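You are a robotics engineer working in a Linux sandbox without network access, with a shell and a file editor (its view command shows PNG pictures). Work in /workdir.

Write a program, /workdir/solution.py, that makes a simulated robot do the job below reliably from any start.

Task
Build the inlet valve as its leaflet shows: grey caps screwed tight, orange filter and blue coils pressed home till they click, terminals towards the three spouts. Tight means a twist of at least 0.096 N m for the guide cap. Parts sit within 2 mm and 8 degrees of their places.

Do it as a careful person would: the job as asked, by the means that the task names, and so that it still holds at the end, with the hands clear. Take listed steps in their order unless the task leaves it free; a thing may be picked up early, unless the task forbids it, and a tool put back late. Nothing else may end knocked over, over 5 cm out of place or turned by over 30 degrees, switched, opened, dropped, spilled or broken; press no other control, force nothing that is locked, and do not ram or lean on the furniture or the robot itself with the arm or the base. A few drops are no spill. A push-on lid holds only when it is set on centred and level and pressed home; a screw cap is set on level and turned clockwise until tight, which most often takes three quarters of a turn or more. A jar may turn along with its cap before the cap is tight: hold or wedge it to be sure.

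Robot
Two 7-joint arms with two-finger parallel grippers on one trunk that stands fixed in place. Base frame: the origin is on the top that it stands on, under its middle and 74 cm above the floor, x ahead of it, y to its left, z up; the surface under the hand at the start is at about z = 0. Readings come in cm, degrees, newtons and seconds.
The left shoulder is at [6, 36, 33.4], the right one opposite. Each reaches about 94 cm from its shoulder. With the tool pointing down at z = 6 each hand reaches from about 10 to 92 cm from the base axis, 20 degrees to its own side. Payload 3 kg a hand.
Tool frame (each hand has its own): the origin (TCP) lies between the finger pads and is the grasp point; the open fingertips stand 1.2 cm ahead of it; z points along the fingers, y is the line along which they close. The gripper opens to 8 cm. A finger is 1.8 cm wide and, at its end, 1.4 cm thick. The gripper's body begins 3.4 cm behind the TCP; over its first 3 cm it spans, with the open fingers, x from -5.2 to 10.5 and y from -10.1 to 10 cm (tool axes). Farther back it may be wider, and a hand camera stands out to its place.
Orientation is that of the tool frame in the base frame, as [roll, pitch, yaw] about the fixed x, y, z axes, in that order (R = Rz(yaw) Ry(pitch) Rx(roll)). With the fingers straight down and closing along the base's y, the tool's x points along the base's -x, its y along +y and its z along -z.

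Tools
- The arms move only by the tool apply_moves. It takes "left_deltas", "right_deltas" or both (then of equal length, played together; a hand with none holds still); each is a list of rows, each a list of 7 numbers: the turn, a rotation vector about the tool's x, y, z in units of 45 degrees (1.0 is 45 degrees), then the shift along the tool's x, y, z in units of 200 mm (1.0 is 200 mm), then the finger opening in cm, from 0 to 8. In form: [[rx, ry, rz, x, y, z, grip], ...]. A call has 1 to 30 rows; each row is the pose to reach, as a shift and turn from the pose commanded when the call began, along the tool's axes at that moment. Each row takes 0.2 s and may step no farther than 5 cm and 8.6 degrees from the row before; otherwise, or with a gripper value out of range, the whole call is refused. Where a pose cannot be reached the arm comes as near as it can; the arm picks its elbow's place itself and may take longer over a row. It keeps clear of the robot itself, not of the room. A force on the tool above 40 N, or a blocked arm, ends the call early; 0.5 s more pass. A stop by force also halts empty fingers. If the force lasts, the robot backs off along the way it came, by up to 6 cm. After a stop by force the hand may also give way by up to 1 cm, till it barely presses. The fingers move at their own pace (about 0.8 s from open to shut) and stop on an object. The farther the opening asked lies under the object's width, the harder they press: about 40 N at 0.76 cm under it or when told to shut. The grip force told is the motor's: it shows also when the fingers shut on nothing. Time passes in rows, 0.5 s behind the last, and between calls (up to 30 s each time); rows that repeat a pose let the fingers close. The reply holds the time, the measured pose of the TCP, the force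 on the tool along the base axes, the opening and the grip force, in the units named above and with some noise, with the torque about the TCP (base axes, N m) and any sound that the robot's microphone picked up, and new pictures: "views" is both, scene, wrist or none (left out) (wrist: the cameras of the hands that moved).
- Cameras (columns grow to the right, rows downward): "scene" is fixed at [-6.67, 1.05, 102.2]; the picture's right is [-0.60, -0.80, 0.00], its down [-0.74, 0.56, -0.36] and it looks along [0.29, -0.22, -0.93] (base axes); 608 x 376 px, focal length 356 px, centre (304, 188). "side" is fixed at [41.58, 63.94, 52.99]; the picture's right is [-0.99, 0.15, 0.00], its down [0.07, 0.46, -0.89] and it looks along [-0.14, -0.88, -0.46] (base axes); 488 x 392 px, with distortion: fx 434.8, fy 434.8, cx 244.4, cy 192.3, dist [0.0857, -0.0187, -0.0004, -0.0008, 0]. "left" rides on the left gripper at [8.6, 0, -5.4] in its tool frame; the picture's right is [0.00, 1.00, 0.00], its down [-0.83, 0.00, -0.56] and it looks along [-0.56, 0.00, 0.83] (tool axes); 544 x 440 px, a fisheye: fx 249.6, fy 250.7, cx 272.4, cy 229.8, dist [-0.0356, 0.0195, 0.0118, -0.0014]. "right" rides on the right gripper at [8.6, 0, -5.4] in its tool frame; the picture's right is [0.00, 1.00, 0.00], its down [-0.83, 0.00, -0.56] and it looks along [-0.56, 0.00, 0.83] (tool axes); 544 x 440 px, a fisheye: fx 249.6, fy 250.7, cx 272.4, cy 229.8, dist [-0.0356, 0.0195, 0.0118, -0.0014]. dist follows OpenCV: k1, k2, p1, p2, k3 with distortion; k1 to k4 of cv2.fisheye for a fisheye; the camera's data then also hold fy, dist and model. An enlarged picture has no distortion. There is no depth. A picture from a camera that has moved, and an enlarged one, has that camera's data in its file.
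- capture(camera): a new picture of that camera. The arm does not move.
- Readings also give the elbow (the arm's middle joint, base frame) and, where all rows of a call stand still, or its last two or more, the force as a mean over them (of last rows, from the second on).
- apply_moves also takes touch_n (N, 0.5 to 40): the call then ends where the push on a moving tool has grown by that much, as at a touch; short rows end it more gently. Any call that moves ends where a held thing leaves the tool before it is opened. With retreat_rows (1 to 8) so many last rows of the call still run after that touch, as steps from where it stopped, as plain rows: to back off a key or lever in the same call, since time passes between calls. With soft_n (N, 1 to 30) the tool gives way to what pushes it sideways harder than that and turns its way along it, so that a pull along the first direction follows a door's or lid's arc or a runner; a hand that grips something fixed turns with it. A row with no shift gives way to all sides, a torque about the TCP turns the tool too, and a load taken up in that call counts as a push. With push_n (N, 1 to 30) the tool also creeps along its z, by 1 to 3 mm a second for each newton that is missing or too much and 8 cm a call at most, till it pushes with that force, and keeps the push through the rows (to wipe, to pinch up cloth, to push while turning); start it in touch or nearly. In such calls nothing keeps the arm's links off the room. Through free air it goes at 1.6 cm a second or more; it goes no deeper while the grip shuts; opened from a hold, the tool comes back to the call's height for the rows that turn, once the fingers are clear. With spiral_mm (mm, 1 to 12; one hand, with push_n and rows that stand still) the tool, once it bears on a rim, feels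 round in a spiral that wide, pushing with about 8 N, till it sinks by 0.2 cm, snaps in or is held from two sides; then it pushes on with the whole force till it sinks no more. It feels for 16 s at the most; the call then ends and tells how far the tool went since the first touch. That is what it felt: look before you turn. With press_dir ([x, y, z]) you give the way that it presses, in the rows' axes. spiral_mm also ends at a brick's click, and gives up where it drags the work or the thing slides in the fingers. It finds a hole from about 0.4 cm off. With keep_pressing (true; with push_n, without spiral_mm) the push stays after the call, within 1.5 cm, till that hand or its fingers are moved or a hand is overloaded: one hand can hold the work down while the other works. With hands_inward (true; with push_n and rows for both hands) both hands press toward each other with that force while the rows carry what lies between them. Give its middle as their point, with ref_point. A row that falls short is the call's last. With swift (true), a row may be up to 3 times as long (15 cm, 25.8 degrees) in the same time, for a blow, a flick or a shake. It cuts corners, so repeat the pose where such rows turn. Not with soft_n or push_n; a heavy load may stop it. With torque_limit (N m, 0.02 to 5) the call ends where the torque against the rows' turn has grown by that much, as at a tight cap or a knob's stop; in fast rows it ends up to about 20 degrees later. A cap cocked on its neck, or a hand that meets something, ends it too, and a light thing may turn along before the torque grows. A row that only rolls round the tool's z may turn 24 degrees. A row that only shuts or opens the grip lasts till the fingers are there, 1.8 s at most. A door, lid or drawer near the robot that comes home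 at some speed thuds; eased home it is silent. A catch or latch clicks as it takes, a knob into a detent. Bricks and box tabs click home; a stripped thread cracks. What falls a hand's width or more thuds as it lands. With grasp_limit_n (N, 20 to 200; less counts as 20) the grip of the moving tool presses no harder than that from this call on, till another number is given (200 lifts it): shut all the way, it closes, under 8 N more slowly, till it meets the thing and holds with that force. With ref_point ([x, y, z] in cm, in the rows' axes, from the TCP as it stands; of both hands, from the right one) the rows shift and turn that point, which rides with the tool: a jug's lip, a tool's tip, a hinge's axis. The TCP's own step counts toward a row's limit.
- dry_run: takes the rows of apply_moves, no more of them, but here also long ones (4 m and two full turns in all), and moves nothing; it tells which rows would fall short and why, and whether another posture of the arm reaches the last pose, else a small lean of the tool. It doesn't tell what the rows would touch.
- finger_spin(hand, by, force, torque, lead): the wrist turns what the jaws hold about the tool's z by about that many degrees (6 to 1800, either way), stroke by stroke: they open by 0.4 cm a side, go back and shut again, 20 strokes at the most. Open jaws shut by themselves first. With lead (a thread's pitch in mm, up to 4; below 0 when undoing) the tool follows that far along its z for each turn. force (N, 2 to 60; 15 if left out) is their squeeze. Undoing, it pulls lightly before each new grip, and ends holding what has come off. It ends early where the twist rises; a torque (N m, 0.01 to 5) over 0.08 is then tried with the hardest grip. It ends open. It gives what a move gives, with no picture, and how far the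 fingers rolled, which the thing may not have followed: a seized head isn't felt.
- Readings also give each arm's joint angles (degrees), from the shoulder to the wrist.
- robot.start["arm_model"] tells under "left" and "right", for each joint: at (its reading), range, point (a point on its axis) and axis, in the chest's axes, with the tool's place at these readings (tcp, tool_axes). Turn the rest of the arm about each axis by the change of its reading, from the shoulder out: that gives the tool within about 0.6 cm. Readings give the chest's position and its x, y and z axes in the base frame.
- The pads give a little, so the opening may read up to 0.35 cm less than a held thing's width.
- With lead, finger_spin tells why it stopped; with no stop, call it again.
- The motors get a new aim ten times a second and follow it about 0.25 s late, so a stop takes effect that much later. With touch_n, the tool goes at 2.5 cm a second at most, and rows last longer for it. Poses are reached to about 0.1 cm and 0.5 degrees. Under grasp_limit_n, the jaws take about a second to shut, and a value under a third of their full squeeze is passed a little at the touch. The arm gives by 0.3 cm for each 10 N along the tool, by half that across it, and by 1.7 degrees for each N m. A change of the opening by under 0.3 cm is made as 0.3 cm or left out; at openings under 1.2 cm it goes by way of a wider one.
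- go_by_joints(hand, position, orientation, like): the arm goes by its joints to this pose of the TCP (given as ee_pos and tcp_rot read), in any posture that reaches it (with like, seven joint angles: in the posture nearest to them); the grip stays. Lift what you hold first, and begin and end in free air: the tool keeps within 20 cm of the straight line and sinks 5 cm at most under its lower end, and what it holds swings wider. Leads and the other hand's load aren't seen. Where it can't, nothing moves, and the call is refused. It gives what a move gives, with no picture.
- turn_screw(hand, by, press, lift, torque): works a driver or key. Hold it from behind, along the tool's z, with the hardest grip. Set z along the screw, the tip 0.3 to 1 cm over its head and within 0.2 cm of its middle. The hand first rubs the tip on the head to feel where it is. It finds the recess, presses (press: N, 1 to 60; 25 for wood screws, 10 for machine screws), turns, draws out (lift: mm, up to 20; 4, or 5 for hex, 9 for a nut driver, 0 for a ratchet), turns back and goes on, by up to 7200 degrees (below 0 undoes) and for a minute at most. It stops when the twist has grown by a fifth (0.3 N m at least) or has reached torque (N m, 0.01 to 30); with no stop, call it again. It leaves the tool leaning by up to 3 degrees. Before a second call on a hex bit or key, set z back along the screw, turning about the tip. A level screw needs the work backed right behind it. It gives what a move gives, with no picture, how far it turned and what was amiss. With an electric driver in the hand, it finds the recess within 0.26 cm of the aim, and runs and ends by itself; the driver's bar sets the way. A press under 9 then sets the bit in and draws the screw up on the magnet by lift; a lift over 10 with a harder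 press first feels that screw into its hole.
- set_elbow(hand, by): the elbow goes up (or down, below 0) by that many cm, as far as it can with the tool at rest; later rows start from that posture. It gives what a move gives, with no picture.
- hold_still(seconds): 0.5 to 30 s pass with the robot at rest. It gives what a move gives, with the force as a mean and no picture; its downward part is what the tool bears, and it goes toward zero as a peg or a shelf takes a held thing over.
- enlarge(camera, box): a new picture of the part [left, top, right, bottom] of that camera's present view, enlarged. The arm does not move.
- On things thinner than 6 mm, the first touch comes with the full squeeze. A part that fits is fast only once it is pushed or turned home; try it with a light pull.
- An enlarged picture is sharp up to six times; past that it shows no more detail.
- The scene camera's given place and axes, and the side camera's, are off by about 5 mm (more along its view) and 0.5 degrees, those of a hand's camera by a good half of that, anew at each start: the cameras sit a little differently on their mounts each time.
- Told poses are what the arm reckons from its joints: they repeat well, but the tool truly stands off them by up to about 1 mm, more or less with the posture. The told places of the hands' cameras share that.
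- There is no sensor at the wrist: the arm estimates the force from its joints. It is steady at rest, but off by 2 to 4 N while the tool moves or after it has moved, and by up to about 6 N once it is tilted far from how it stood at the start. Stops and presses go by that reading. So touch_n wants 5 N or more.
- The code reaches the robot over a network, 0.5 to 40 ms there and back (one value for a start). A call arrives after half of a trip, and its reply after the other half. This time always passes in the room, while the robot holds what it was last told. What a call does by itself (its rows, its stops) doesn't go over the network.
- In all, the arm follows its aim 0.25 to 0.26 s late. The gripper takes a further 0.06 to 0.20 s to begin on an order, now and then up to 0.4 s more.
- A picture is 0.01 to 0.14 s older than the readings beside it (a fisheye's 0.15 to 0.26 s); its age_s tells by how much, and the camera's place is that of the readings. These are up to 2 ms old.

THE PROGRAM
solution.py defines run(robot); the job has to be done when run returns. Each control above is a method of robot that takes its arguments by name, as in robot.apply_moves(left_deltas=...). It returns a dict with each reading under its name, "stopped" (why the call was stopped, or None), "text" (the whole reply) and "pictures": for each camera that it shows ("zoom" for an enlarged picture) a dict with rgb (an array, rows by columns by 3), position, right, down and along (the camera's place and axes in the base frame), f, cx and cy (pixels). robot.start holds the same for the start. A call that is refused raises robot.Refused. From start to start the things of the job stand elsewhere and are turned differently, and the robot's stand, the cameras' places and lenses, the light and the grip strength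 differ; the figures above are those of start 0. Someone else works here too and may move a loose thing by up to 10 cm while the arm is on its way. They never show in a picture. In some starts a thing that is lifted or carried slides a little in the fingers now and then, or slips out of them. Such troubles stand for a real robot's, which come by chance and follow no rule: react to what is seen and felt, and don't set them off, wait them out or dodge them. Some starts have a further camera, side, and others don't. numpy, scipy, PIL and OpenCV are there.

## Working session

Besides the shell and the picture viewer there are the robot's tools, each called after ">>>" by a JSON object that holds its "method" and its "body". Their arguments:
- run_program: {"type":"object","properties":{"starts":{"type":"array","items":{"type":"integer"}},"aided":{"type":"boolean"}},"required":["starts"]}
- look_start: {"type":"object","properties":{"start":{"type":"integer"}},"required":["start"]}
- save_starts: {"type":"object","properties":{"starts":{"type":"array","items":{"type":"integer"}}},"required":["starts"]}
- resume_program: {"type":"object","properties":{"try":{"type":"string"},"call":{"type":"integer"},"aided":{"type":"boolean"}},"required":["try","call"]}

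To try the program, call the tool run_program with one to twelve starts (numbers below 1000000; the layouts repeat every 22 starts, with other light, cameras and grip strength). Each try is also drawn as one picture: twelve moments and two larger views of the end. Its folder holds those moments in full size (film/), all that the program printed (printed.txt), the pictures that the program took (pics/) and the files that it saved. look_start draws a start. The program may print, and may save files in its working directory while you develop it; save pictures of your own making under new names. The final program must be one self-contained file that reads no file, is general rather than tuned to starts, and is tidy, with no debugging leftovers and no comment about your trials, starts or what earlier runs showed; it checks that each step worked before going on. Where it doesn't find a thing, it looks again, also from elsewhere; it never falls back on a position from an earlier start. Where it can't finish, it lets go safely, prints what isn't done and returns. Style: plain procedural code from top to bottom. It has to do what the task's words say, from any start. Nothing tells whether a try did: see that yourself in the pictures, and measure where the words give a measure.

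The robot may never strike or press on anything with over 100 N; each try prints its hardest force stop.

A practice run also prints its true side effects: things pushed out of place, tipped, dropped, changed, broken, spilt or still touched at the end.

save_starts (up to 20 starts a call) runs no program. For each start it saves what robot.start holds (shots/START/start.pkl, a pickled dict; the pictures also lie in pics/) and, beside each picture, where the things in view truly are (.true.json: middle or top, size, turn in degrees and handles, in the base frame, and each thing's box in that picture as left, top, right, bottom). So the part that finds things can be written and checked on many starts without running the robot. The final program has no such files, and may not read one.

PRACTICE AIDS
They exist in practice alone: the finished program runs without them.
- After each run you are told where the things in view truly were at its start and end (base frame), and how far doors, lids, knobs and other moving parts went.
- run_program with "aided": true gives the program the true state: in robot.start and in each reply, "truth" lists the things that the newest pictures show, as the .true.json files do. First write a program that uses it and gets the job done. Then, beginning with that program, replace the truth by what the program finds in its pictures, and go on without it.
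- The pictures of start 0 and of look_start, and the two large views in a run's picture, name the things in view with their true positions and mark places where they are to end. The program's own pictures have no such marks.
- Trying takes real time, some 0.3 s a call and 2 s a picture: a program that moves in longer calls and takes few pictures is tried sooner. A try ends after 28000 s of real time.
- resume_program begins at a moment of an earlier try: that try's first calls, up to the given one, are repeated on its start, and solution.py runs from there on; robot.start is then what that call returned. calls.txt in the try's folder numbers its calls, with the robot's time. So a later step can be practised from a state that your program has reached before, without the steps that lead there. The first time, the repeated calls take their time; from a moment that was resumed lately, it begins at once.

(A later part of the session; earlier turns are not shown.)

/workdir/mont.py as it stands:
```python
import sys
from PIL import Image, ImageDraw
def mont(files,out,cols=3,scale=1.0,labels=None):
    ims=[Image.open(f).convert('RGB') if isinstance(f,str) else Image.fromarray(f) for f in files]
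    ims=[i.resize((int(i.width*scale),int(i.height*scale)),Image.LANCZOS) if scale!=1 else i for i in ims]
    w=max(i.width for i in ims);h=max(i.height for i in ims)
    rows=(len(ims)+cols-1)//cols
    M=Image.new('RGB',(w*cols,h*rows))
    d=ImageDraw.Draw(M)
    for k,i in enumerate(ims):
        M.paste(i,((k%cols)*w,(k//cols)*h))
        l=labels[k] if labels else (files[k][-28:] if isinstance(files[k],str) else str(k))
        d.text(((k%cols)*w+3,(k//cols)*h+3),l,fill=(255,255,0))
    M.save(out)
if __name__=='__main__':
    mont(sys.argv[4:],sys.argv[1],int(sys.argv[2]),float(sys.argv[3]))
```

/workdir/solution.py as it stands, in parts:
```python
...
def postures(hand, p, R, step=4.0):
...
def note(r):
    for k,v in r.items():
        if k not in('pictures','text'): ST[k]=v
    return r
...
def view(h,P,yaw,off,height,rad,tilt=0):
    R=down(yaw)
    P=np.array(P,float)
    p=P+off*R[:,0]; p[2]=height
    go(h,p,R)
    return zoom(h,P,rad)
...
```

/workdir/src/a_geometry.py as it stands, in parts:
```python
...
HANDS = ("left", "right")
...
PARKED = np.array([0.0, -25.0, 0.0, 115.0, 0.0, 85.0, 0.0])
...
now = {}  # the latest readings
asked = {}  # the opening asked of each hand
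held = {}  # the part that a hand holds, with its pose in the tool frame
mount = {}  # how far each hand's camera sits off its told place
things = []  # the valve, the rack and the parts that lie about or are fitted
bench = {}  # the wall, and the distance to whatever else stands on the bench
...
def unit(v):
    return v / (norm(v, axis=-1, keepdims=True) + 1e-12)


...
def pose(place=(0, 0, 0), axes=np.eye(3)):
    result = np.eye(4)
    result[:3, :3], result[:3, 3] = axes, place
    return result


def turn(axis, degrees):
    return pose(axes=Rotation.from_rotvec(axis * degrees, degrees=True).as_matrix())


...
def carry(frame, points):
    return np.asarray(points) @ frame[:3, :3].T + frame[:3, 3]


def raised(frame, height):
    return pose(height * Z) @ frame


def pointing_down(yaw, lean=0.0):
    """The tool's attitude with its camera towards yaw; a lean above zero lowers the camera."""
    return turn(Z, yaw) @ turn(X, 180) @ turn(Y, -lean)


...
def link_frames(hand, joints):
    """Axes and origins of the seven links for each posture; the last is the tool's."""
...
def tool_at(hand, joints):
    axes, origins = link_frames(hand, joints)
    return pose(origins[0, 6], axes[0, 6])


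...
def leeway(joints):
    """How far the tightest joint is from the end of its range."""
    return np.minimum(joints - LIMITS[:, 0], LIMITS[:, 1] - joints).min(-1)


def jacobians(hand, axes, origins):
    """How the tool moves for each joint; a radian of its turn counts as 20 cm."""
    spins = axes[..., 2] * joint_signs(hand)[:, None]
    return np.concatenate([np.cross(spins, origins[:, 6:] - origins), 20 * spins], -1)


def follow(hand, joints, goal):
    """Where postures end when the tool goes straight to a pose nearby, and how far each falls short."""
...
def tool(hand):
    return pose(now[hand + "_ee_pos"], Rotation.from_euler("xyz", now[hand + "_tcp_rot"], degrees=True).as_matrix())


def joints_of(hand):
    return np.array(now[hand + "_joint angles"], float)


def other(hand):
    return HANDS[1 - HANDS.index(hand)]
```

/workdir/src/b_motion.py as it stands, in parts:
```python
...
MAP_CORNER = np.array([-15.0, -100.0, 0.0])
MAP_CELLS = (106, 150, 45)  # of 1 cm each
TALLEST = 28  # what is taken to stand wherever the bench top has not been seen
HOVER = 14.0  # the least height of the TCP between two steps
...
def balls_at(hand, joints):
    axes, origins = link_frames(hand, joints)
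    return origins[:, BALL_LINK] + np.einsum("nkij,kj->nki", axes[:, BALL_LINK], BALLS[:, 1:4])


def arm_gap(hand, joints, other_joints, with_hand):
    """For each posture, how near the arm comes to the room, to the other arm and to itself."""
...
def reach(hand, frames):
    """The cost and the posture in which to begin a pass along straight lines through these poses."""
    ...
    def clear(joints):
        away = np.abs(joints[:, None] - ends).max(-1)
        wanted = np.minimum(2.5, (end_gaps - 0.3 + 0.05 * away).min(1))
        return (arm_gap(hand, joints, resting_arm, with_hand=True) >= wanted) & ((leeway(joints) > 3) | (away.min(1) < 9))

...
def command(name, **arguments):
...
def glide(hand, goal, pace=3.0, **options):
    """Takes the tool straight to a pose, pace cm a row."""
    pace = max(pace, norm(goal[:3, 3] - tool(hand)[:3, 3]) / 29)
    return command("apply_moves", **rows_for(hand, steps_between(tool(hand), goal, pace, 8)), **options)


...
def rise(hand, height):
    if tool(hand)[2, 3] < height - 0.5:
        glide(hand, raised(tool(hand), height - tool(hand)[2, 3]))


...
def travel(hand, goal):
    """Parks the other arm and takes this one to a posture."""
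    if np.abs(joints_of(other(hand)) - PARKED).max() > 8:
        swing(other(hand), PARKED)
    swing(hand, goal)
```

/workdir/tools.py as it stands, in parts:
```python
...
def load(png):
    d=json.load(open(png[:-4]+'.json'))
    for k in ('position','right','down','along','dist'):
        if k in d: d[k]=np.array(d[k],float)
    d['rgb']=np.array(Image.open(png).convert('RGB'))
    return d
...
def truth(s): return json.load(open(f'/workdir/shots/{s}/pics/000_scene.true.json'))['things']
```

```bash
cd /workdir && cat > src/c_camera.py <<'E'


# ---------------------------------------------------------------- cameras

def view_of(picture, hand):
    """A hand camera's picture with the pose at which the camera is told to be."""
    told = pose(picture["position"], np.column_stack([picture[axis] for axis in ("right", "down", "along")]))
    return dict(picture, hand=hand, told=told, tool=tool(hand), opening=now[hand + "_opening"])


def camera_of(view):
    return view["told"] @ mount[view["hand"]]


def pixels(view, points, camera=None):
    """Where points of the base frame show in a picture."""
    camera = camera_of(view) if camera is None else camera
    local = (points - camera[:3, 3]) @ camera[:3, :3]
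    if view.get("model") == "fisheye":
        angle = np.minimum(np.arctan2(np.hypot(local[..., :1], local[..., 1:2]), local[..., 2:]), 1.5)
        flat = unit(local[..., :2]) * angle * np.polyval([*view["dist"][::-1], 1], angle ** 2)
    else:
        flat = local[..., :2] / np.maximum(local[..., 2:], 0.1)
    return flat * (view["f"], view.get("fy", view["f"])) + (view["cx"], view["cy"])


def sample(image, places):
    """The image's values at these pixel places, zero outside of it."""
    flat = places.reshape(-1, 2).astype(np.float32)
    grid = np.resize(flat, (len(flat) // 1000 + 1, 1000, 2))
    values = cv2.remap(image, grid, None, cv2.INTER_LINEAR).reshape(-1, *image.shape[2:])
    return values[:len(flat)].reshape(*places.shape[:-1], *image.shape[2:])


def let_settle():
    """Waits till a picture shows the arm at rest."""
    command("hold_still", seconds=0.5)


def wide_view(hand):
    return view_of(command("capture", camera=hand)["pictures"][hand], hand)


def close_view(hand, point, radius):
    """An enlarged picture of what lies within a radius of a point."""
    lens = lenses[hand]
    camera = tool(hand) @ inv(lens["tool"]) @ lens["told"] @ mount[hand]
    half = lens["f"] * np.arctan(radius / norm(point - camera[:3, 3]))
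    size = np.array(lens["rgb"].shape[1::-1]) - 1.0
    centre = np.clip(pixels(lens, point, camera), half, size - half)
    return view_of(command("enlarge", camera=hand, box=[*map(float, centre - half), *map(float, centre + half)])
                   ["pictures"]["zoom"], hand)
E
python3 - <<'E'
s=open('/workdir/src/a_geometry.py').read()
s=s.replace('mount = {}  # how far','lenses = {}  # a first picture of each hand\'s camera, for its data\nmount = {}  # how far')
open('/workdir/src/a_geometry.py','w').write(s)
E
mkdir -p dev && cat > dev/collect.py <<'E'

import pickle
np.set_printoptions(precision=1,suppress=True,linewidth=170)
def set_map(heights):
    solid = heights[..., None] > np.arange(MAP_CELLS[2])
    bench["distance"] = (ndimage.distance_transform_edt(~solid) - 0.5).astype(np.float32)
def best_reach(options):
    best = (np.inf, None, None, None)
    for cost, hand, frames in sorted(options, key=lambda o: o[0]):
        cost += 1.5 * (np.abs(joints_of(other(hand)) - PARKED).max() > 8)
        if cost < best[0]:
            more, joints = reach(hand, frames)
            if cost + more < best[0]: best = (cost + more, hand, joints, frames)
    return best
def run(r):
    global robot
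    robot = r; now.update(r.start); t0=time.time()
    views=[]; truths=[r.start.get('truth')]
    for hand in HANDS:
        asked[hand]=8.0; mount[hand]=np.eye(4); lenses[hand]=view_of(r.start['pictures'][hand],hand)
    GX,GY=np.meshgrid(np.arange(MAP_CELLS[0])+MAP_CORNER[0],np.arange(MAP_CELLS[1])+MAP_CORNER[1],indexing='ij')
    H=np.where(np.hypot(GX-6,np.abs(GY)-36)<14,0,TALLEST)
    set_map(H)
    for hand in HANDS: rise(hand,38)
    c=np.vstack([balls_at(h,q)[0] for h in HANDS for q in (joints_of(h),PARKED)])
    bench['side wall']=min(-52,c[:,1].min()-5); bench['far wall']=max(68,c[:,0].max()+5)
    plungers=[]
    def note(name,v):
        v['name']=name; v['truth']=now.get('truth'); v['q']=joints_of(v['hand']); views.append(v)
        plungers.extend(t['centre'] for t in v['truth'] or [] if t['name']=='valve plunger')
    try:
        for y in (8,-16,-40,-60):
            if y==-40:
                P=np.unique(np.round(plungers,1),axis=0); rack=(P.min(0)+P.max(0))/2; bench['side wall']=rack[1]-57
            if y<bench['side wall']+4: break
            y=max(y,bench['side wall']+17)
            opts=[]
            for hand in HANDS:
                for yaw in range(0,360,90):
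                    A=pointing_down(yaw,-34.3)
                    opts.append((1.0*(yaw%180>0),hand,[pose(np.array([32,y,42])-carry(A,[8.6,0,-5.4]))@A]))
            cost,hand,q,frames=best_reach(opts)
            print('survey',y,hand,round(cost,1),q,end=' '); travel(hand,q); print(np.abs(joints_of(hand)-q).max().round(1),now['time_s'],round(time.time()-t0))
            let_settle(); note('wide',wide_view(hand))
            for x in (19,44): note('survey',close_view(hand,np.array([x,y,0.]),16))
        seat=np.array([26.0 if rack[1]>2 else 31.0,rack[1]-22.5,0])
        H[GX<44]=0; H[(GY>rack[1]+10)&(GX>15)&(GX<44)]=10; H[GX>=44]=np.where(GY[GX>=44]>rack[1],14,np.minimum(28,2+(GX[GX>=44]-44)*2.6)); set_map(H)
        things.append(dict(kind='valve',pose=pose(seat)))
        for hand in (hand,other(hand)):
            opts=[]
            for yaw in range(0,360,15):
                T=pose(seat+[1.5,0,HOVER+1])@pointing_down(yaw)
                opts.append((0,hand,[T@turn(Z,-100),T,T@pose(-7*X),T,T@turn(Z,100)]))
            cost,_,q,frames=best_reach(opts)
            print('calib',hand,round(cost,1),q)
            if q is None: continue
            travel(hand,q)
            for k,F in enumerate(frames):
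                if k: glide(hand,F)
                if k!=3:
                    let_settle(); note('calib',close_view(hand,seat+[1.5,0,3],8.5)); print('   ',joints_of(hand),now['time_s'])
    except Trouble as e: print('TROUBLE',e)
    pickle.dump(dict(views=views,lenses=lenses,truth=truths[0]),open('views.pkl','wb'))
    print('done',now['time_s'],round(time.time()-t0))
E
cat src/a_geometry.py src/b_motion.py src/c_camera.py dev/collect.py > solution.py
cat > dev/mock0.py <<'E'
import pickle,sys,os
exec(open('/workdir/solution.py').read())
import tools
class R:
    class Refused(Exception): pass
    def __init__(s,n):
        s.start=pickle.load(open(f'/workdir/shots/{n}/start.pkl','rb')); s.t=tools.truth(n); s.start['truth']=s.t
    def put(s,hand,q):
        T=tool_at(hand,q); return {hand+'_joint angles':list(q),hand+'_ee_pos':T[:3,3],hand+'_tcp_rot':Rotation.from_matrix(T[:3,:3]).as_euler('xyz',degrees=True),'stopped':None}
    def apply_moves(s,**k):
        for h in HANDS:
            if h+'_deltas' in k:
                T=tool(h); q=joints_of(h)[None]; assert len(k[h+'_deltas'])<=30
                for r in k[h+'_deltas']: q,e=follow(h,q,T@pose(np.array(r[3:6])*20)@turn(np.array(r[:3]),45))
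                return s.put(h,q[0])
    def go_by_joints(s,hand,position,orientation,like): print('[leg]',end=''); return s.put(hand,np.array(like))
    def hold_still(s,**k): return {}
    def capture(s,camera): return dict(pictures={camera:s.start['pictures'][camera]},truth=s.t)
    def enlarge(s,camera,box): return dict(pictures={'zoom':s.start['pictures'][camera]},truth=s.t)
r=[R(int(n)) for n in sys.argv[1:]]
os.chdir('/tmp')
for x in r: things.clear(); run(x)
E
PYTHONPATH=. python3 dev/mock0.py 0 1 2 3 5 8
```

```text
Traceback (most recent call last):
  File "/workdir/dev/mock0.py", line 2, in <module>
    exec(open('/workdir/solution.py').read())
    ~~~~^^^^^^^^^^^^^^^^^^^^^^^^^^^^^^^^^^^^^
  File "<string>", line 11, in <module>
ModuleNotFoundError: No module named 'cv2'
```

```bash
cd /workdir && echo $PYTHONPATH; sed -i "s#^import pickle,sys,os#import pickle,sys,os; sys.path.insert(0,'/workdir')#" dev/mock0.py; time python3 dev/mock0.py 0 1 2 3 5 8
```

```text
survey 8 left 5.8 [ 18.8  -5.9  14.6 124.9  19.3  90.8  28. ] [leg][leg]0.0 0.0 0
survey -16 left 4.4 [15.1 29.2 45.3 89.6  8.9 87.3 58. ] [leg][leg]0.0 0.0 1
survey -36.0 left 5.2 [  39.3   72.6   92.6   70.2 -108.   108.5  -77. ] [leg][leg][leg]0.0 0.0 1
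calib left 0.6 [ 17.5  33.8  53.3 117.5 -37.3  47.3  -2. ]
[leg][leg]    [ 17.5  33.8  53.3 117.5 -37.3  47.3  -2. ] 0.0
    [  6.8  46.6  67.2 115.7 -53.4  56.5 -93. ] 0.0
    [  6.3  43.   70.6 124.  -53.3  53.4 -85.7] 0.0
    [   2.    59.1   76.1  114.5  -65.4   66.4 -187.7] 0.0
calib right inf None
done 0.0 2
survey 8 left 6.0 [ 18.8  -5.9  14.6 124.9  19.3  90.8  28. ] [leg][leg]0.0 0.0 0
survey -16 left 4.4 [15.1 29.2 45.3 89.6  8.9 87.3 58. ] [leg][leg]0.0 0.0 0
survey -40 right 5.8 [  5.  -20.2  -9.6 138.5  -5.1  95.7  -2. ] [leg][leg]0.0 0.0 0
survey -60 right 4.3 [ -0.3 -10.5 -28.2 128.4 -19.6  92.6 -22. ] [leg][leg]0.0 0.0 0
calib right inf None
calib left inf None
done 0.0 1
survey 8 left 5.9 [ 18.8  -5.9  14.6 124.9  19.3  90.8  28. ] [leg][leg]0.0 0.0 0
survey -16 left 4.4 [15.1 29.2 45.3 89.6  8.9 87.3 58. ] [leg][leg]0.0 0.0 0
survey -40 right 5.8 [  5.  -20.2  -9.6 138.5  -5.1  95.7  -2. ] [leg][leg]0.0 0.0 0
calib right inf None
calib left 2.0 [ 51.7  31.3  15.7 103.7 -11.2  46.5   8. ]
[leg][leg][leg]    [ 51.7  31.3  15.7 103.7 -11.2  46.5   8. ] 0.0
    [ 36.3  35.4  33.3 103.  -24.8  49.1 -83.7] 0.0
    [ 41.1  34.5  34.4 104.8 -25.3  48.5 -77.1] 0.0
    [  23.    43.2   49.9  101.7  -40.    54.6 -175.2] 0.0
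done 0.0 2
survey 8 left 6.0 [ 18.8  -5.9  14.6 124.9  19.3  90.8  28. ] [leg][leg]0.0 0.0 0
survey -16 left 4.4 [15.1 29.2 45.3 89.6  8.9 87.3 58. ] [leg][leg]0.0 0.0 0
survey -40 right 5.8 [  5.  -20.2  -9.6 138.5  -5.1  95.7  -2. ] [leg][leg]0.0 0.0 0
survey -51.0 right 4.2 [  4.3 -17.  -22.4 134.6 -14.9  94.9 -12. ] [leg]0.0 0.0 0
calib right inf None
calib left 2.1 [71.  46.7 -2.7 75.3  2.3 58.   3. ]
[leg][leg][leg]    [71.  46.7 -2.7 75.3  2.3 58.   3. ] 0.0
    [ 58.7  47.7  14.7  75.1 -12.7  58.7 -89.7] 0.0
    [ 63.4  47.   15.4  76.6 -13.2  58.2 -83.9] 0.0
    [  47.6   51.5   31.2   74.3  -27.5   61.6 -182.8] 0.0
done 0.0 1
survey 8 left 5.9 [ 18.8  -5.9  14.6 124.9  19.3  90.8  28. ] [leg][leg]0.0 0.0 0
survey -16 left 4.4 [15.1 29.2 45.3 89.6  8.9 87.3 58. ] [leg][leg]0.0 0.0 0
survey -40 right 5.8 [  5.  -20.2  -9.6 138.5  -5.1  95.7  -2. ] [leg][leg]0.0 0.0 0
survey -51.0 right 4.2 [  4.3 -17.  -22.4 134.6 -14.9  94.9 -12. ] [leg]0.0 0.0 0
calib right inf None
calib left 2.1 [71.  46.7 -2.7 75.3  2.3 58.   3. ]
[leg][leg][leg]    [71.  46.7 -2.7 75.3  2.3 58.   3. ] 0.0
    [ 58.7  47.7  14.7  75.1 -12.7  58.7 -89.7] 0.0
    [ 63.4  47.   15.4  76.6 -13.2  58.2 -83.9] 0.0
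    [  47.6   51.5   31.2   74.3  -27.5   61.6 -182.8] 0.0
done 0.0 1
survey 8 left 5.9 [ 18.8  -5.9  14.6 124.9  19.3  90.8  28. ] [leg][leg]0.0 0.0 0
survey -16 left 4.4 [15.1 29.2 45.3 89.6  8.9 87.3 58. ] [leg][leg]0.0 0.0 0
survey -40 right 5.8 [  5.  -20.2  -9.6 138.5  -5.1  95.7  -2. ] [leg][leg]0.0 0.0 0
survey -60 right 4.3 [ -0.3 -10.5 -28.2 128.4 -19.6  92.6 -22. ] [leg][leg]0.0 0.0 1
calib right inf None
calib left inf None
done 0.0 1
real	0m8.103s
user	0m7.611s
sys	0m0.466s
```

```bash
cd /workdir && cat > t2.py <<'E'
exec(open('solution.py').read())
np.set_printoptions(precision=1,suppress=True,linewidth=170)
set_map(np.zeros(MAP_CELLS[:2])+(np.arange(150)[None]<1)); bench['side wall']=-78; bench['far wall']=80
now['right_joint angles']=PARKED
for p in ((31,-43.5,5),(31,-43.5,14),(31,-38.5,5),(31,-38.5,14),(31,-33.5,5),(31,-28.5,5)):
  for yaw in (0,90,180,270):
    q=postures('right',pose(p)@pointing_down(yaw))
    if not len(q): print(p,yaw,'none'); continue
    g=arm_gap('right',q,PARKED,True); l=leeway(q); a=np.linalg.svd(jacobians('right',*link_frames('right',q)),compute_uv=False)[:,-1]
    i=np.argmax(np.minimum(g*4,l)); print(p,yaw,len(q),q[i],g[i].round(1),l[i].round(1),a[i].round(1), 'best gap',g.max().round(1),'best lee',l.max().round(1))
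E
python3 t2.py
```

```text
(31, -43.5, 5) 0 70 [-138.8   90.4   69.6  171.2 -110.2   87.4 -147. ] 0.4 2.8 8.2 best gap 0.4 best lee 18.0
(31, -43.5, 5) 90 63 [ 24.9   6.9 -23.3 172.3  63.8   3.1  28. ] 0.4 1.7 1.3 best gap 0.4 best lee 18.0
(31, -43.5, 5) 180 66 [-138.8   90.4   69.6  171.2 -110.2   87.4   33. ] 0.4 2.8 8.2 best gap 0.4 best lee 18.0
(31, -43.5, 5) 270 59 [-138.8   90.4   69.6  171.2 -110.2   87.4  -57. ] 0.4 2.8 8.2 best gap 0.4 best lee 17.9
(31, -43.5, 14) 0 24 [-92.1  10.1  82.1 150.7 159.3 -29.5   8. ] 9.4 3.5 2.8 best gap 9.4 best lee 3.5
(31, -43.5, 14) 90 22 [-92.1  10.1  82.1 150.7 159.3 -29.5 -82. ] 8.3 3.5 2.8 best gap 8.5 best lee 3.5
(31, -43.5, 14) 180 14 [ -92.1   10.1   82.1  150.7  159.3  -29.5 -172. ] 9.4 3.5 2.8 best gap 9.4 best lee 3.5
(31, -43.5, 14) 270 24 [-92.1  10.1  82.1 150.7 159.3 -29.5  98. ] 8.3 3.5 2.8 best gap 8.5 best lee 3.5
(31, -38.5, 5) 0 66 [-123.7   72.7   72.9  171.8 -104.5   70.5 -132. ] 0.4 2.2 9.0 best gap 0.4 best lee 19.1
(31, -38.5, 5) 90 61 [ 46.1   7.4 -31.3 172.4  72.1   4.1  33. ] 0.4 1.6 1.5 best gap 0.4 best lee 19.1
(31, -38.5, 5) 180 67 [ 46.1   7.4 -31.3 172.4  72.1   4.1 -57. ] 0.4 1.6 1.5 best gap 0.4 best lee 19.1
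(31, -38.5, 5) 270 61 [-123.7   72.7   72.9  171.8 -104.5   70.5  -42. ] 0.4 2.2 9.0 best gap 0.4 best lee 19.0
(31, -38.5, 14) 0 20 [  77.3   10.4  -90.2  152.6 -158.3  -29.2  -32. ] 8.9 3.8 2.5 best gap 8.9 best lee 3.8
(31, -38.5, 14) 90 20 [  77.3   10.4  -90.2  152.6 -158.3  -29.2 -122. ] 6.8 3.8 2.5 best gap 6.8 best lee 3.8
(31, -38.5, 14) 180 12 [ -88.3    9.3   89.1  152.4  160.5  -28.9 -162. ] 8.9 3.5 2.3 best gap 8.9 best lee 3.5
(31, -38.5, 14) 270 16 [  77.3   10.4  -90.2  152.6 -158.3  -29.2   58. ] 6.8 3.8 2.5 best gap 6.8 best lee 3.8
(31, -33.5, 5) 0 65 [-114.3   78.5   71.8  172.2 -106.5   76.1 -122. ] 0.4 1.8 8.6 best gap 0.4 best lee 19.0
(31, -33.5, 5) 90 69 [116.3  51.3 -74.9 170.8  97.6  49.4  38. ] 0.4 3.2 8.0 best gap 0.4 best lee 19.0
(31, -33.5, 5) 180 65 [-114.3   78.5   71.8  172.2 -106.5   76.1   58. ] 0.4 1.8 8.6 best gap 0.4 best lee 19.0
(31, -33.5, 5) 270 70 [-114.3   78.5   71.8  172.2 -106.5   76.1  -32. ] 0.4 1.8 8.6 best gap 0.4 best lee 19.0
(31, -28.5, 5) 0 59 [-103.3   85.    71.1  170.9 -107.9   82.1 -112. ] 0.4 3.1 8.5 best gap 0.4 best lee 18.1
(31, -28.5, 5) 90 70 [-103.3   85.    71.1  170.9 -107.9   82.1 -202. ] 0.4 3.1 8.5 best gap 0.4 best lee 18.1
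(31, -28.5, 5) 180 59 [-103.3   85.    71.1  170.9 -107.9   82.1   68. ] 0.4 3.1 8.5 best gap 0.4 best lee 18.1
(31, -28.5, 5) 270 66 [-103.3   85.    71.1  170.9 -107.9   82.1  -22. ] 0.4 3.1 8.5 best gap 0.4 best lee 18.0
```

```bash
cd /workdir && cat > t2.py <<'E'
exec(open('solution.py').read())
import tools,collections
np.set_printoptions(precision=1,suppress=True,linewidth=170)
C=collections.defaultdict(list)
for s in range(22):
    t=[x['centre'] for x in tools.truth(s) if x['name']=='valve plunger']; C[round(t[0][1]) if t else None].append(s)
print(dict(C))
set_map(np.zeros(MAP_CELLS[:2])+(np.arange(150)[None]<1)); bench['side wall']=-78; bench['far wall']=80
now['right_joint angles']=PARKED
def self_gap(q):
    c=balls_at('right',q); a,b=BALL_PAIRS
    return (norm(c[:,a]-c[:,b],axis=-1)-BALLS[a,4]-BALLS[b,4]).min(1)
for p in ((31,-48.7),(31,-43.5),(31,-38.5),(36.6,-38.5)):
 for lean in (0,-10,-20):
  for z in (5,7,9,11,13,15,18):
    q=np.vstack([postures('right',pose((*p,z))@pointing_down(180,-lean)@turn(Z,y)) for y in (0,2.5,180,182.5)])
    if not len(q): print(p,z,'none'); continue
    l=leeway(np.c_[q[:,:6],0*q[:,0]]); a=np.linalg.svd(jacobians('right',*link_frames('right',q)),compute_uv=False)[:,-1]; g=self_gap(q)
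    out=[]
    for fam in (np.abs(q[:,4])>125,np.abs(q[:,4])<=125):
        if fam.any():
            i=np.argmax(np.where(fam,l,-1)); out.append(f'{q[i,:6]} lee {l[i]:.1f} ag {a[i]:.1f} g {g[i]:.1f}')
        else: out.append('-')
    if p[1]==-43.5 or z in(5,13): print(p,lean,z,' | '.join(out))
E
python3 t2.py
```

```text
{4: [0, 17, 21], -21: [1, 7, 8, 10, 15, 16], -1: [2, 4, 9, 11, 12, 13, 14, 18, 19, 20], -11: [3, 5], -16: [6]}
(31, -48.7) 0 5 [-46.   20.6  27.7 147.4 146.  -17. ] lee 16.0 ag 3.8 g 13.1 | [-61.2  23.5  46.8 151.9 123.4 -20.3] lee 12.7 ag 3.5 g 13.1
(31, -48.7) 0 13 [-82.2  11.6  61.7 147.1 158.6 -29. ] lee 4.0 ag 4.2 g 11.9 | [ 92.8  70.8 -95.  170.3  81.7  71.9] lee 3.7 ag 10.1 g 5.9
(31, -48.7) -10 5 [ -60.1   15.5   16.7  154.4 -144.5   -4.4] lee 19.5 ag 2.2 g 11.6 | [-31.   11.2  16.5 159.2 124.4  -0.7] lee 14.8 ag 1.6 g 12.7
(31, -48.7) -10 13 [  49.6    3.5  -89.6  154.3 -150.6  -20.4] lee 12.6 ag 1.0 g 7.0 | [  52.9   14.8  -98.9  159.3 -124.1  -26.5] lee 6.5 ag 3.2 g 4.7
(31, -48.7) -20 5 [-108.    26.    54.   159.6 -149.6    7.3] lee 14.4 ag 5.4 g 4.8 | [ 65.4  27.2 -72.3 168.6 124.9  32.1] lee 5.4 ag 6.7 g 4.5
(31, -48.7) -20 13 [  25.9  -10.   -73.3  160.2 -150.3  -10.5] lee 13.7 ag 2.1 g 4.5 | [   9.1   -8.1  -64.   165.7 -124.5  -11. ] lee 8.3 ag 1.3 g 0.8
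(31, -43.5) 0 5 [-34.9  18.5  27.7 151.2 145.2 -14.9] lee 18.1 ag 3.3 g 10.4 | [  14.2   20.1  -44.2  155.3 -125.   -17. ] lee 16.0 ag 2.9 g 7.6
(31, -43.5) 0 7 [-44.   15.9  35.9 151.2 149.1 -18.2] lee 14.8 ag 3.7 g 9.9 | [-64.1  21.2  60.5 156.  124.6 -22.5] lee 10.5 ag 4.1 g 10.0
(31, -43.5) 0 9 [  21.2   13.6  -45.8  151.2 -152.6  -21.5] lee 11.4 ag 3.9 g 11.7 | [-77.8  24.1  74.5 156.5 123.8 -28.3] lee 4.7 ag 5.4 g 9.5
(31, -43.5) 0 11 [-68.2  11.9  58.9 151.1 155.1 -24.7] lee 8.3 ag 3.9 g 9.7 | [106.3  86.4 -86.3 173.3  93.3  86. ] lee 0.7 ag 8.4 g 4.2
(31, -43.5) 0 13 [  49.5   10.2  -72.8  150.8 -158.8  -27.8] lee 5.2 ag 3.2 g 9.1 | [-140.5   79.9   93.6  173.6  -85.3   80.4] lee 0.4 ag 8.9 g 3.2
(31, -43.5) 0 15 [-100.8    9.4   90.3  150.4  161.5  -31. ] lee 2.0 ag 2.3 g 8.4 | [106.3  92.7 -95.6 173.2  84.8  93.3] lee 0.8 ag 8.5 g 4.3
(31, -43.5) 0 18 - | [ 105.5   91.7 -103.8  172.3   76.6   93.6] lee 1.7 ag 9.0 g 5.0
(31, -43.5) -10 5 [ -54.3   13.3   21.4  158.1 -146.7   -1.3] lee 15.9 ag 2.2 g 8.8 | [ -86.    16.3   44.4  163.9 -124.1    5.4] lee 10.1 ag 3.1 g 5.8
(31, -43.5) -10 7 [-42.9   8.2  34.5 158.5 147.6  -5.7] lee 15.5 ag 1.3 g 9.6 | [-31.8   5.4  30.4 163.7 125.   -2.9] lee 10.3 ag 0.8 g 9.6
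(31, -43.5) -10 9 [ -28.     4.    -3.   158.7 -148.1  -10.1] lee 15.3 ag 0.9 g 11.1 | [   9.9    3.3  -47.2  163.9 -124.1  -10.2] lee 10.1 ag 0.8 g 2.7
(31, -43.5) -10 11 [-106.2    9.2   97.4  158.8  148.5  -14.5] lee 15.2 ag 2.2 g 4.4 | [  67.1    8.7 -103.5  163.8 -124.2  -17.3] lee 10.2 ag 1.8 g 3.0
(31, -43.5) -10 13 [  97.6    6.1 -127.9  158.7 -148.4  -18.9] lee 14.1 ag 1.8 g 5.8 | [  77.8   14.9 -113.8  163.4 -124.9  -23.9] lee 9.1 ag 2.9 g 4.2
(31, -43.5) -10 15 [-133.3   14.6  124.   157.8  152.2  -22.8] lee 10.2 ag 3.2 g 6.0 | [-116.9   28.3  115.   163.2  124.1  -30.9] lee 2.1 ag 5.0 g 5.2
(31, -43.5) -10 18 [-147.    17.1  136.4  156.2  158.5  -28.1] lee 4.9 ag 4.3 g 7.5 | -
(31, -43.5) -20 5 [-102.2   23.1   59.4  164.  -153.1   11.5] lee 10.0 ag 5.6 g 2.1 | -
(31, -43.5) -20 7 [-108.8   17.6   68.8  164.3 -153.8    6.5] lee 9.7 ag 4.4 g 1.2 | -
(31, -43.5) -20 9 [-137.4    4.5  125.1  164.5  154.2    1.7] lee 9.5 ag 1.9 g 1.5 | [-136.8   29.    81.8  172.5 -124.7   14.3] lee 1.5 ag 4.9 g 1.5
(31, -43.5) -20 11 [-152.6    9.1  140.3  164.7  153.7   -3.1] lee 9.3 ag 1.9 g 2.8 | [-12.4 -10.3  12.1 171.6 124.7   2.7] lee 2.4 ag 1.8 g 7.2
(31, -43.5) -20 13 [ 23.1 -13.7 -35.3 164.5 153.4  -7.9] lee 9.5 ag 2.3 g 3.4 | [-158.6   16.2  156.9  171.1  123.8   -6.7] lee 2.9 ag 1.5 g 3.6
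(31, -43.5) -20 15 [  -9.2  -13.3  -25.2  164.1 -153.7  -12.7] lee 9.9 ag 2.3 g 7.5 | [ -38.8  -13.6   -5.1  170.1 -124.4  -15.2] lee 3.9 ag 1.7 g 4.0
(31, -43.5) -20 18 [ 20.8 -24.1 -31.8 163.1 153.2 -19.7] lee 10.8 ag 4.2 g 5.2 | [-139.2   33.7  137.6  168.8  124.4  -26.8] lee 5.2 ag 4.5 g 3.5
(31, -38.5) 0 5 [-23.4  17.4  27.8 153.1 144.5 -13.9] lee 19.1 ag 3.1 g 9.1 | [-36.6  18.9  45.1 157.7 122.9 -15.8] lee 16.3 ag 2.6 g 9.1
(31, -38.5) 0 13 [  67.6    9.9  -80.3  152.6 -158.3  -27.3] lee 5.7 ag 2.8 g 7.8 | -
(31, -38.5) 18 none
(31, -38.5) -10 5 [ -38.4   11.4   18.4  159.9 -148.6    0.1] lee 14.1 ag 2.2 g 8.0 | [ -83.7   16.6   52.7  166.4 -123.8    9.2] lee 7.6 ag 3.8 g 4.1
(31, -38.5) -10 13 [-122.5   10.5  127.   160.7  149.2  -18. ] lee 13.3 ag 2.3 g 4.5 | [-107.4   19.6  118.3  165.8  123.9  -23.2] lee 8.2 ag 3.4 g 3.7
(31, -38.5) -20 5 [ -88.    17.6   61.5  166.2 -155.8   13.6] lee 7.8 ag 4.8 g 0.8 | -
(31, -38.5) -20 13 [ 10.5 -12.8  -7.7 166.6 156.6  -6.6] lee 7.4 ag 2.0 g 5.4 | [  9.2 -15.5   6.7 173.6 124.8  -4.4] lee 0.4 ag 1.3 g 5.6
(36.6, -38.5) 0 5 [  13.7   23.3  -25.8  141.8 -149.2  -19.6] lee 13.4 ag 4.5 g 17.7 | [ 95.4  53.3 -73.7 162.   92.2  50.4] lee 12.0 ag 8.8 g 10.7
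(36.6, -38.5) 0 13 [  37.5   13.5  -47.9  141.9 -160.1  -30.5] lee 2.5 ag 5.1 g 13.9 | [108.2  89.3 -90.8 165.2  89.1  89.5] lee 8.8 ag 10.0 g 8.6
(36.6, -38.5) -10 5 [ -2.   15.2   8.3 151.2 140.   -5. ] lee 22.8 ag 1.9 g 14.0 | [  9.7  13.9   0.5 155.  124.5  -2.3] lee 19.0 ag 1.6 g 14.0
(36.6, -38.5) -10 13 [  60.     7.7  -73.9  150.  -151.3  -20.3] lee 12.7 ag 2.5 g 9.8 | [-83.4  19.6  92.7 154.9 124.9 -25.8] lee 7.2 ag 4.6 g 9.2
(36.6, -38.5) -20 5 [ -71.1   19.4   49.   157.8 -147.1   10.9] lee 16.2 ag 4.6 g 6.6 | -
(36.6, -38.5) -20 13 [   9.9   -4.   -27.5  157.9 -147.5   -7.8] lee 16.1 ag 0.6 g 10.4 | [ 23.6  -6.4 -12.1 163.  124.8  -6.3] lee 11.0 ag 0.7 g 9.2
```

```bash
cd /workdir && python3 - <<'E'
s=open('dev/collect.py').read()
a=s.index("            opts=[]\n            for yaw in range(0,360,15):"); b=s.index("    except Trouble")
s=s[:a]+'''            opts=[]
            for yaw in range(0,360,30):
              for c,z in ((0,15),(.5,12)):
                T=pose(seat+[0,0,z])@pointing_down(yaw)
                opts.append((c,hand,[T,T@pose(-7*X)]))
            cost,_,q,frames=best_reach(opts)
            print('calib',hand,round(cost,1),q)
            if q is None: continue
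            q7=q[6]
            for a in (-165,-45,75,q7):
                q[6]=a; travel(hand,q); print('   ',joints_of(hand),now['time_s'])
                if a!=q7: let_settle(); note('calib',close_view(hand,seat+[1,0,3],8.5))
            glide(hand,frames[1]); print('   off',joints_of(hand),follow(hand,q[None],frames[1])[0][0],tool(hand)[:3,3]-frames[1][:3,3])
            let_settle(); note('calib',close_view(hand,seat+[1,0,3],8.5)); note('seat',close_view(hand,seat+[0,0,3],2.5))
            if hand=='right':
                glide(hand,frames[0]); F=raised(frames[0],7-frames[0][2,3]); glide(hand,F); print('   low',joints_of(hand),follow(hand,q[None],F)[0][0],(tool(hand)[:3,3]-F[:3,3])*10)
                glide(hand,frames[0]); print('   up',joints_of(hand),(tool(hand)[:3,3]-frames[0][:3,3])*10,now['time_s'])
'''+s[b:]
open('dev/collect.py','w').write(s)
E
cat src/a_geometry.py src/b_motion.py src/c_camera.py dev/collect.py > solution.py; time python3 dev/mock0.py 0 1 2 3 6 | grep -v survey
```

```text
calib left 0.4 [ -0.2  76.5  86.1 114.6 -79.2  80.9 -67. ]
[leg]    [  -0.2   76.5   86.1  114.6  -79.2   80.9 -165. ] 0.0
[leg]    [ -0.2  76.5  86.1 114.6 -79.2  80.9 -45. ] 0.0
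[leg]    [ -0.2  76.5  86.1 114.6 -79.2  80.9  75. ] 0.0
[leg]    [ -0.2  76.5  86.1 114.6 -79.2  80.9 -67. ] 0.0
   off [  3.5  76.   86.6 118.8 -79.2  80.4 -59. ] [  3.5  76.   86.6 118.8 -79.2  80.4 -59. ] [-0.  0. -0.]
calib right 9.1 [-25.2  16.8  76.6 151.9 144.4 -28.8 -37. ]
[leg][leg][leg][leg]    [ -25.2   16.8   76.6  151.9  144.4  -28.8 -165. ] 0.0
[leg]    [-25.2  16.8  76.6 151.9 144.4 -28.8 -45. ] 0.0
[leg]    [-25.2  16.8  76.6 151.9 144.4 -28.8  75. ] 0.0
[leg]    [-25.2  16.8  76.6 151.9 144.4 -28.8 -37. ] 0.0
   off [-43.   17.5  79.8 153.1 142.5 -29.  -49.8] [-42.7  17.1  79.3 152.9 143.1 -28.9 -50.6] [-0. -0.  0.]
   low [ -1.8  20.2  55.3 153.9 129.8 -21.7 -20.1] [ -3.   20.6  56.6 154.2 128.4 -22.  -18.6] [ 0. -0.  0.]
   up [-24.4  16.1  75.5 151.7 145.8 -28.5 -38.6] [ 0.  0. -0.] 0.0
done 0.0 2
calib right 7.9 [  50.6   15.7  -77.3  152.5 -145.9  -28.2   33. ]
[leg][leg]    [  50.6   15.7  -77.3  152.5 -145.9  -28.2 -165. ] 0.0
[leg]    [  50.6   15.7  -77.3  152.5 -145.9  -28.2  -45. ] 0.0
[leg]    [  50.6   15.7  -77.3  152.5 -145.9  -28.2   75. ] 0.0
[leg]    [  50.6   15.7  -77.3  152.5 -145.9  -28.2   33. ] 0.0
   off [  71.2   15.6  -82.8  154.7 -145.   -27.7   46.9] [  70.7   15.   -82.1  154.6 -146.2  -27.4   48.2] [-0.  0.  0.]
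   low [  25.8   19.3  -54.8  154.6 -130.8  -20.9   15.3] [  27.4   19.8  -56.7  155.1 -128.8  -21.3   13.1] [0. 0. 0.]
   up [  49.6   15.   -75.9  152.3 -147.6  -27.8   34.9] [ 0. -0. -0.] 0.0
calib left inf None
done 0.0 2
calib right 7.3 [  78.3   13.   -58.9  147.7 -155.4  -27.7   58. ]
[leg][leg][leg]    [  78.3   13.   -58.9  147.7 -155.4  -27.7 -165. ] 0.0
[leg]    [  78.3   13.   -58.9  147.7 -155.4  -27.7  -45. ] 0.0
[leg]    [  78.3   13.   -58.9  147.7 -155.4  -27.7   75. ] 0.0
[leg]    [  78.3   13.   -58.9  147.7 -155.4  -27.7   58. ] 0.0
   off [  91.7   13.7  -58.2  146.9 -154.6  -28.1   71.5] [  91.7   13.7  -58.2  146.9 -154.6  -28.1   71.5] [-0. -0.  0.]
   low [  60.9   19.5  -44.4  149.3 -139.8  -21.2   40. ] [  61.1   19.5  -44.6  149.3 -139.6  -21.2   39.7] [-0.  0.  0.]
   up [  79.4   13.4  -60.3  147.8 -154.4  -27.8   56.9] [ 0. -0. -0.] 0.0
calib left 2.0 [ 55.2  30.1  13.1 105.3  -9.2  45.6  13. ]
[leg][leg][leg][leg]    [  55.2   30.1   13.1  105.3   -9.2   45.6 -165. ] 0.0
[leg]    [ 55.2  30.1  13.1 105.3  -9.2  45.6 -45. ] 0.0
[leg]    [ 55.2  30.1  13.1 105.3  -9.2  45.6  75. ] 0.0
[leg]    [ 55.2  30.1  13.1 105.3  -9.2  45.6  13. ] 0.0
   off [56.9 41.6 12.2 85.5 -9.9 54.  11.9] [ 56.8  41.6  12.2  85.5 -10.   54.   12. ] [-0.  0. -0.]
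done 0.0 2
calib right 7.8 [  77.8   16.   -82.7  154.6 -144.4  -27.9 -127. ]
[leg][leg][leg]    [  77.8   16.   -82.7  154.6 -144.4  -27.9 -165. ] 0.0
[leg]    [  77.8   16.   -82.7  154.6 -144.4  -27.9  -45. ] 0.0
[leg]    [  77.8   16.   -82.7  154.6 -144.4  -27.9   75. ] 0.0
[leg]    [  77.8   16.   -82.7  154.6 -144.4  -27.9 -127. ] 0.0
   off [  59.3   14.7  -79.4  153.6 -147.2  -27.4 -139.4] [  59.3   14.6  -79.3  153.6 -147.4  -27.4 -139.3] [-0.  0.  0.]
   low [  49.9   18.4  -57.2  156.8 -129.4  -20.  -144.8] [  51.6   18.9  -59.2  157.2 -127.3  -20.5 -147.1] [-0.  0.  0.]
   up [  76.5   14.6  -80.7  154.2 -147.2  -27.3 -123.6] [ 0. -0. -0.] 0.0
calib left 2.1 [ 57.1  47.2  18.2  77.  -15.6  58.3 -72. ]
[leg][leg][leg][leg]    [  57.1   47.2   18.2   77.   -15.6   58.3 -165. ] 0.0
[leg]    [ 57.1  47.2  18.2  77.  -15.6  58.3 -45. ] 0.0
[leg]    [ 57.1  47.2  18.2  77.  -15.6  58.3  75. ] 0.0
[leg]    [ 57.1  47.2  18.2  77.  -15.6  58.3 -72. ] 0.0
   off [ 63.   50.7  18.4  70.8 -16.2  61.  -67. ] [ 63.   50.7  18.5  70.8 -16.3  61.  -67. ] [-0.  0. -0.]
done 0.0 2
calib right 7.9 [-112.5  -17.6   95.4  155.2 -141.2  -28.7 -142. ]
[leg][leg][leg]    [-112.5  -17.6   95.4  155.2 -141.2  -28.7 -165. ] 0.0
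[leg]    [-112.5  -17.6   95.4  155.2 -141.2  -28.7  -45. ] 0.0
[leg]    [-112.5  -17.6   95.4  155.2 -141.2  -28.7   75. ] 0.0
[leg]    [-112.5  -17.6   95.4  155.2 -141.2  -28.7 -142. ] 0.0
   off [-133.9  -17.9  102.4  151.9 -142.3  -29.5 -154.8] [-134.   -17.9  102.5  151.9 -142.4  -29.4 -154.7] [-0.  0.  0.]
   low [-140.   -18.9  121.   157.2 -127.5  -20.5 -158.2] [-138.7  -19.4  119.5  157.6 -125.8  -20.9 -160.1] [0. 0. 0.]
   up [-113.8  -15.7   97.6  154.5 -144.9  -27.8 -137.8] [ 0. -0. -0.] 0.0
calib left 3.8 [ 46.3  71.   55.6  51.9 -53.   77.3 -92. ]
[leg][leg][leg][leg][leg]    [  46.3   71.    55.6   51.9  -53.    77.3 -165. ] 0.0
[leg]    [ 46.3  71.   55.6  51.9 -53.   77.3 -45. ] 0.0
[leg]    [ 46.3  71.   55.6  51.9 -53.   77.3  75. ] 0.0
[leg]    [ 46.3  71.   55.6  51.9 -53.   77.3 -92. ] 0.0
   off [ 45.8  67.4  56.8  62.6 -53.4  74.2 -83.7] [ 45.8  67.4  56.8  62.6 -53.4  74.2 -83.7] [-0.  0. -0.]
done 0.0 3
real	0m11.273s
user	0m10.690s
sys	0m0.611s
```

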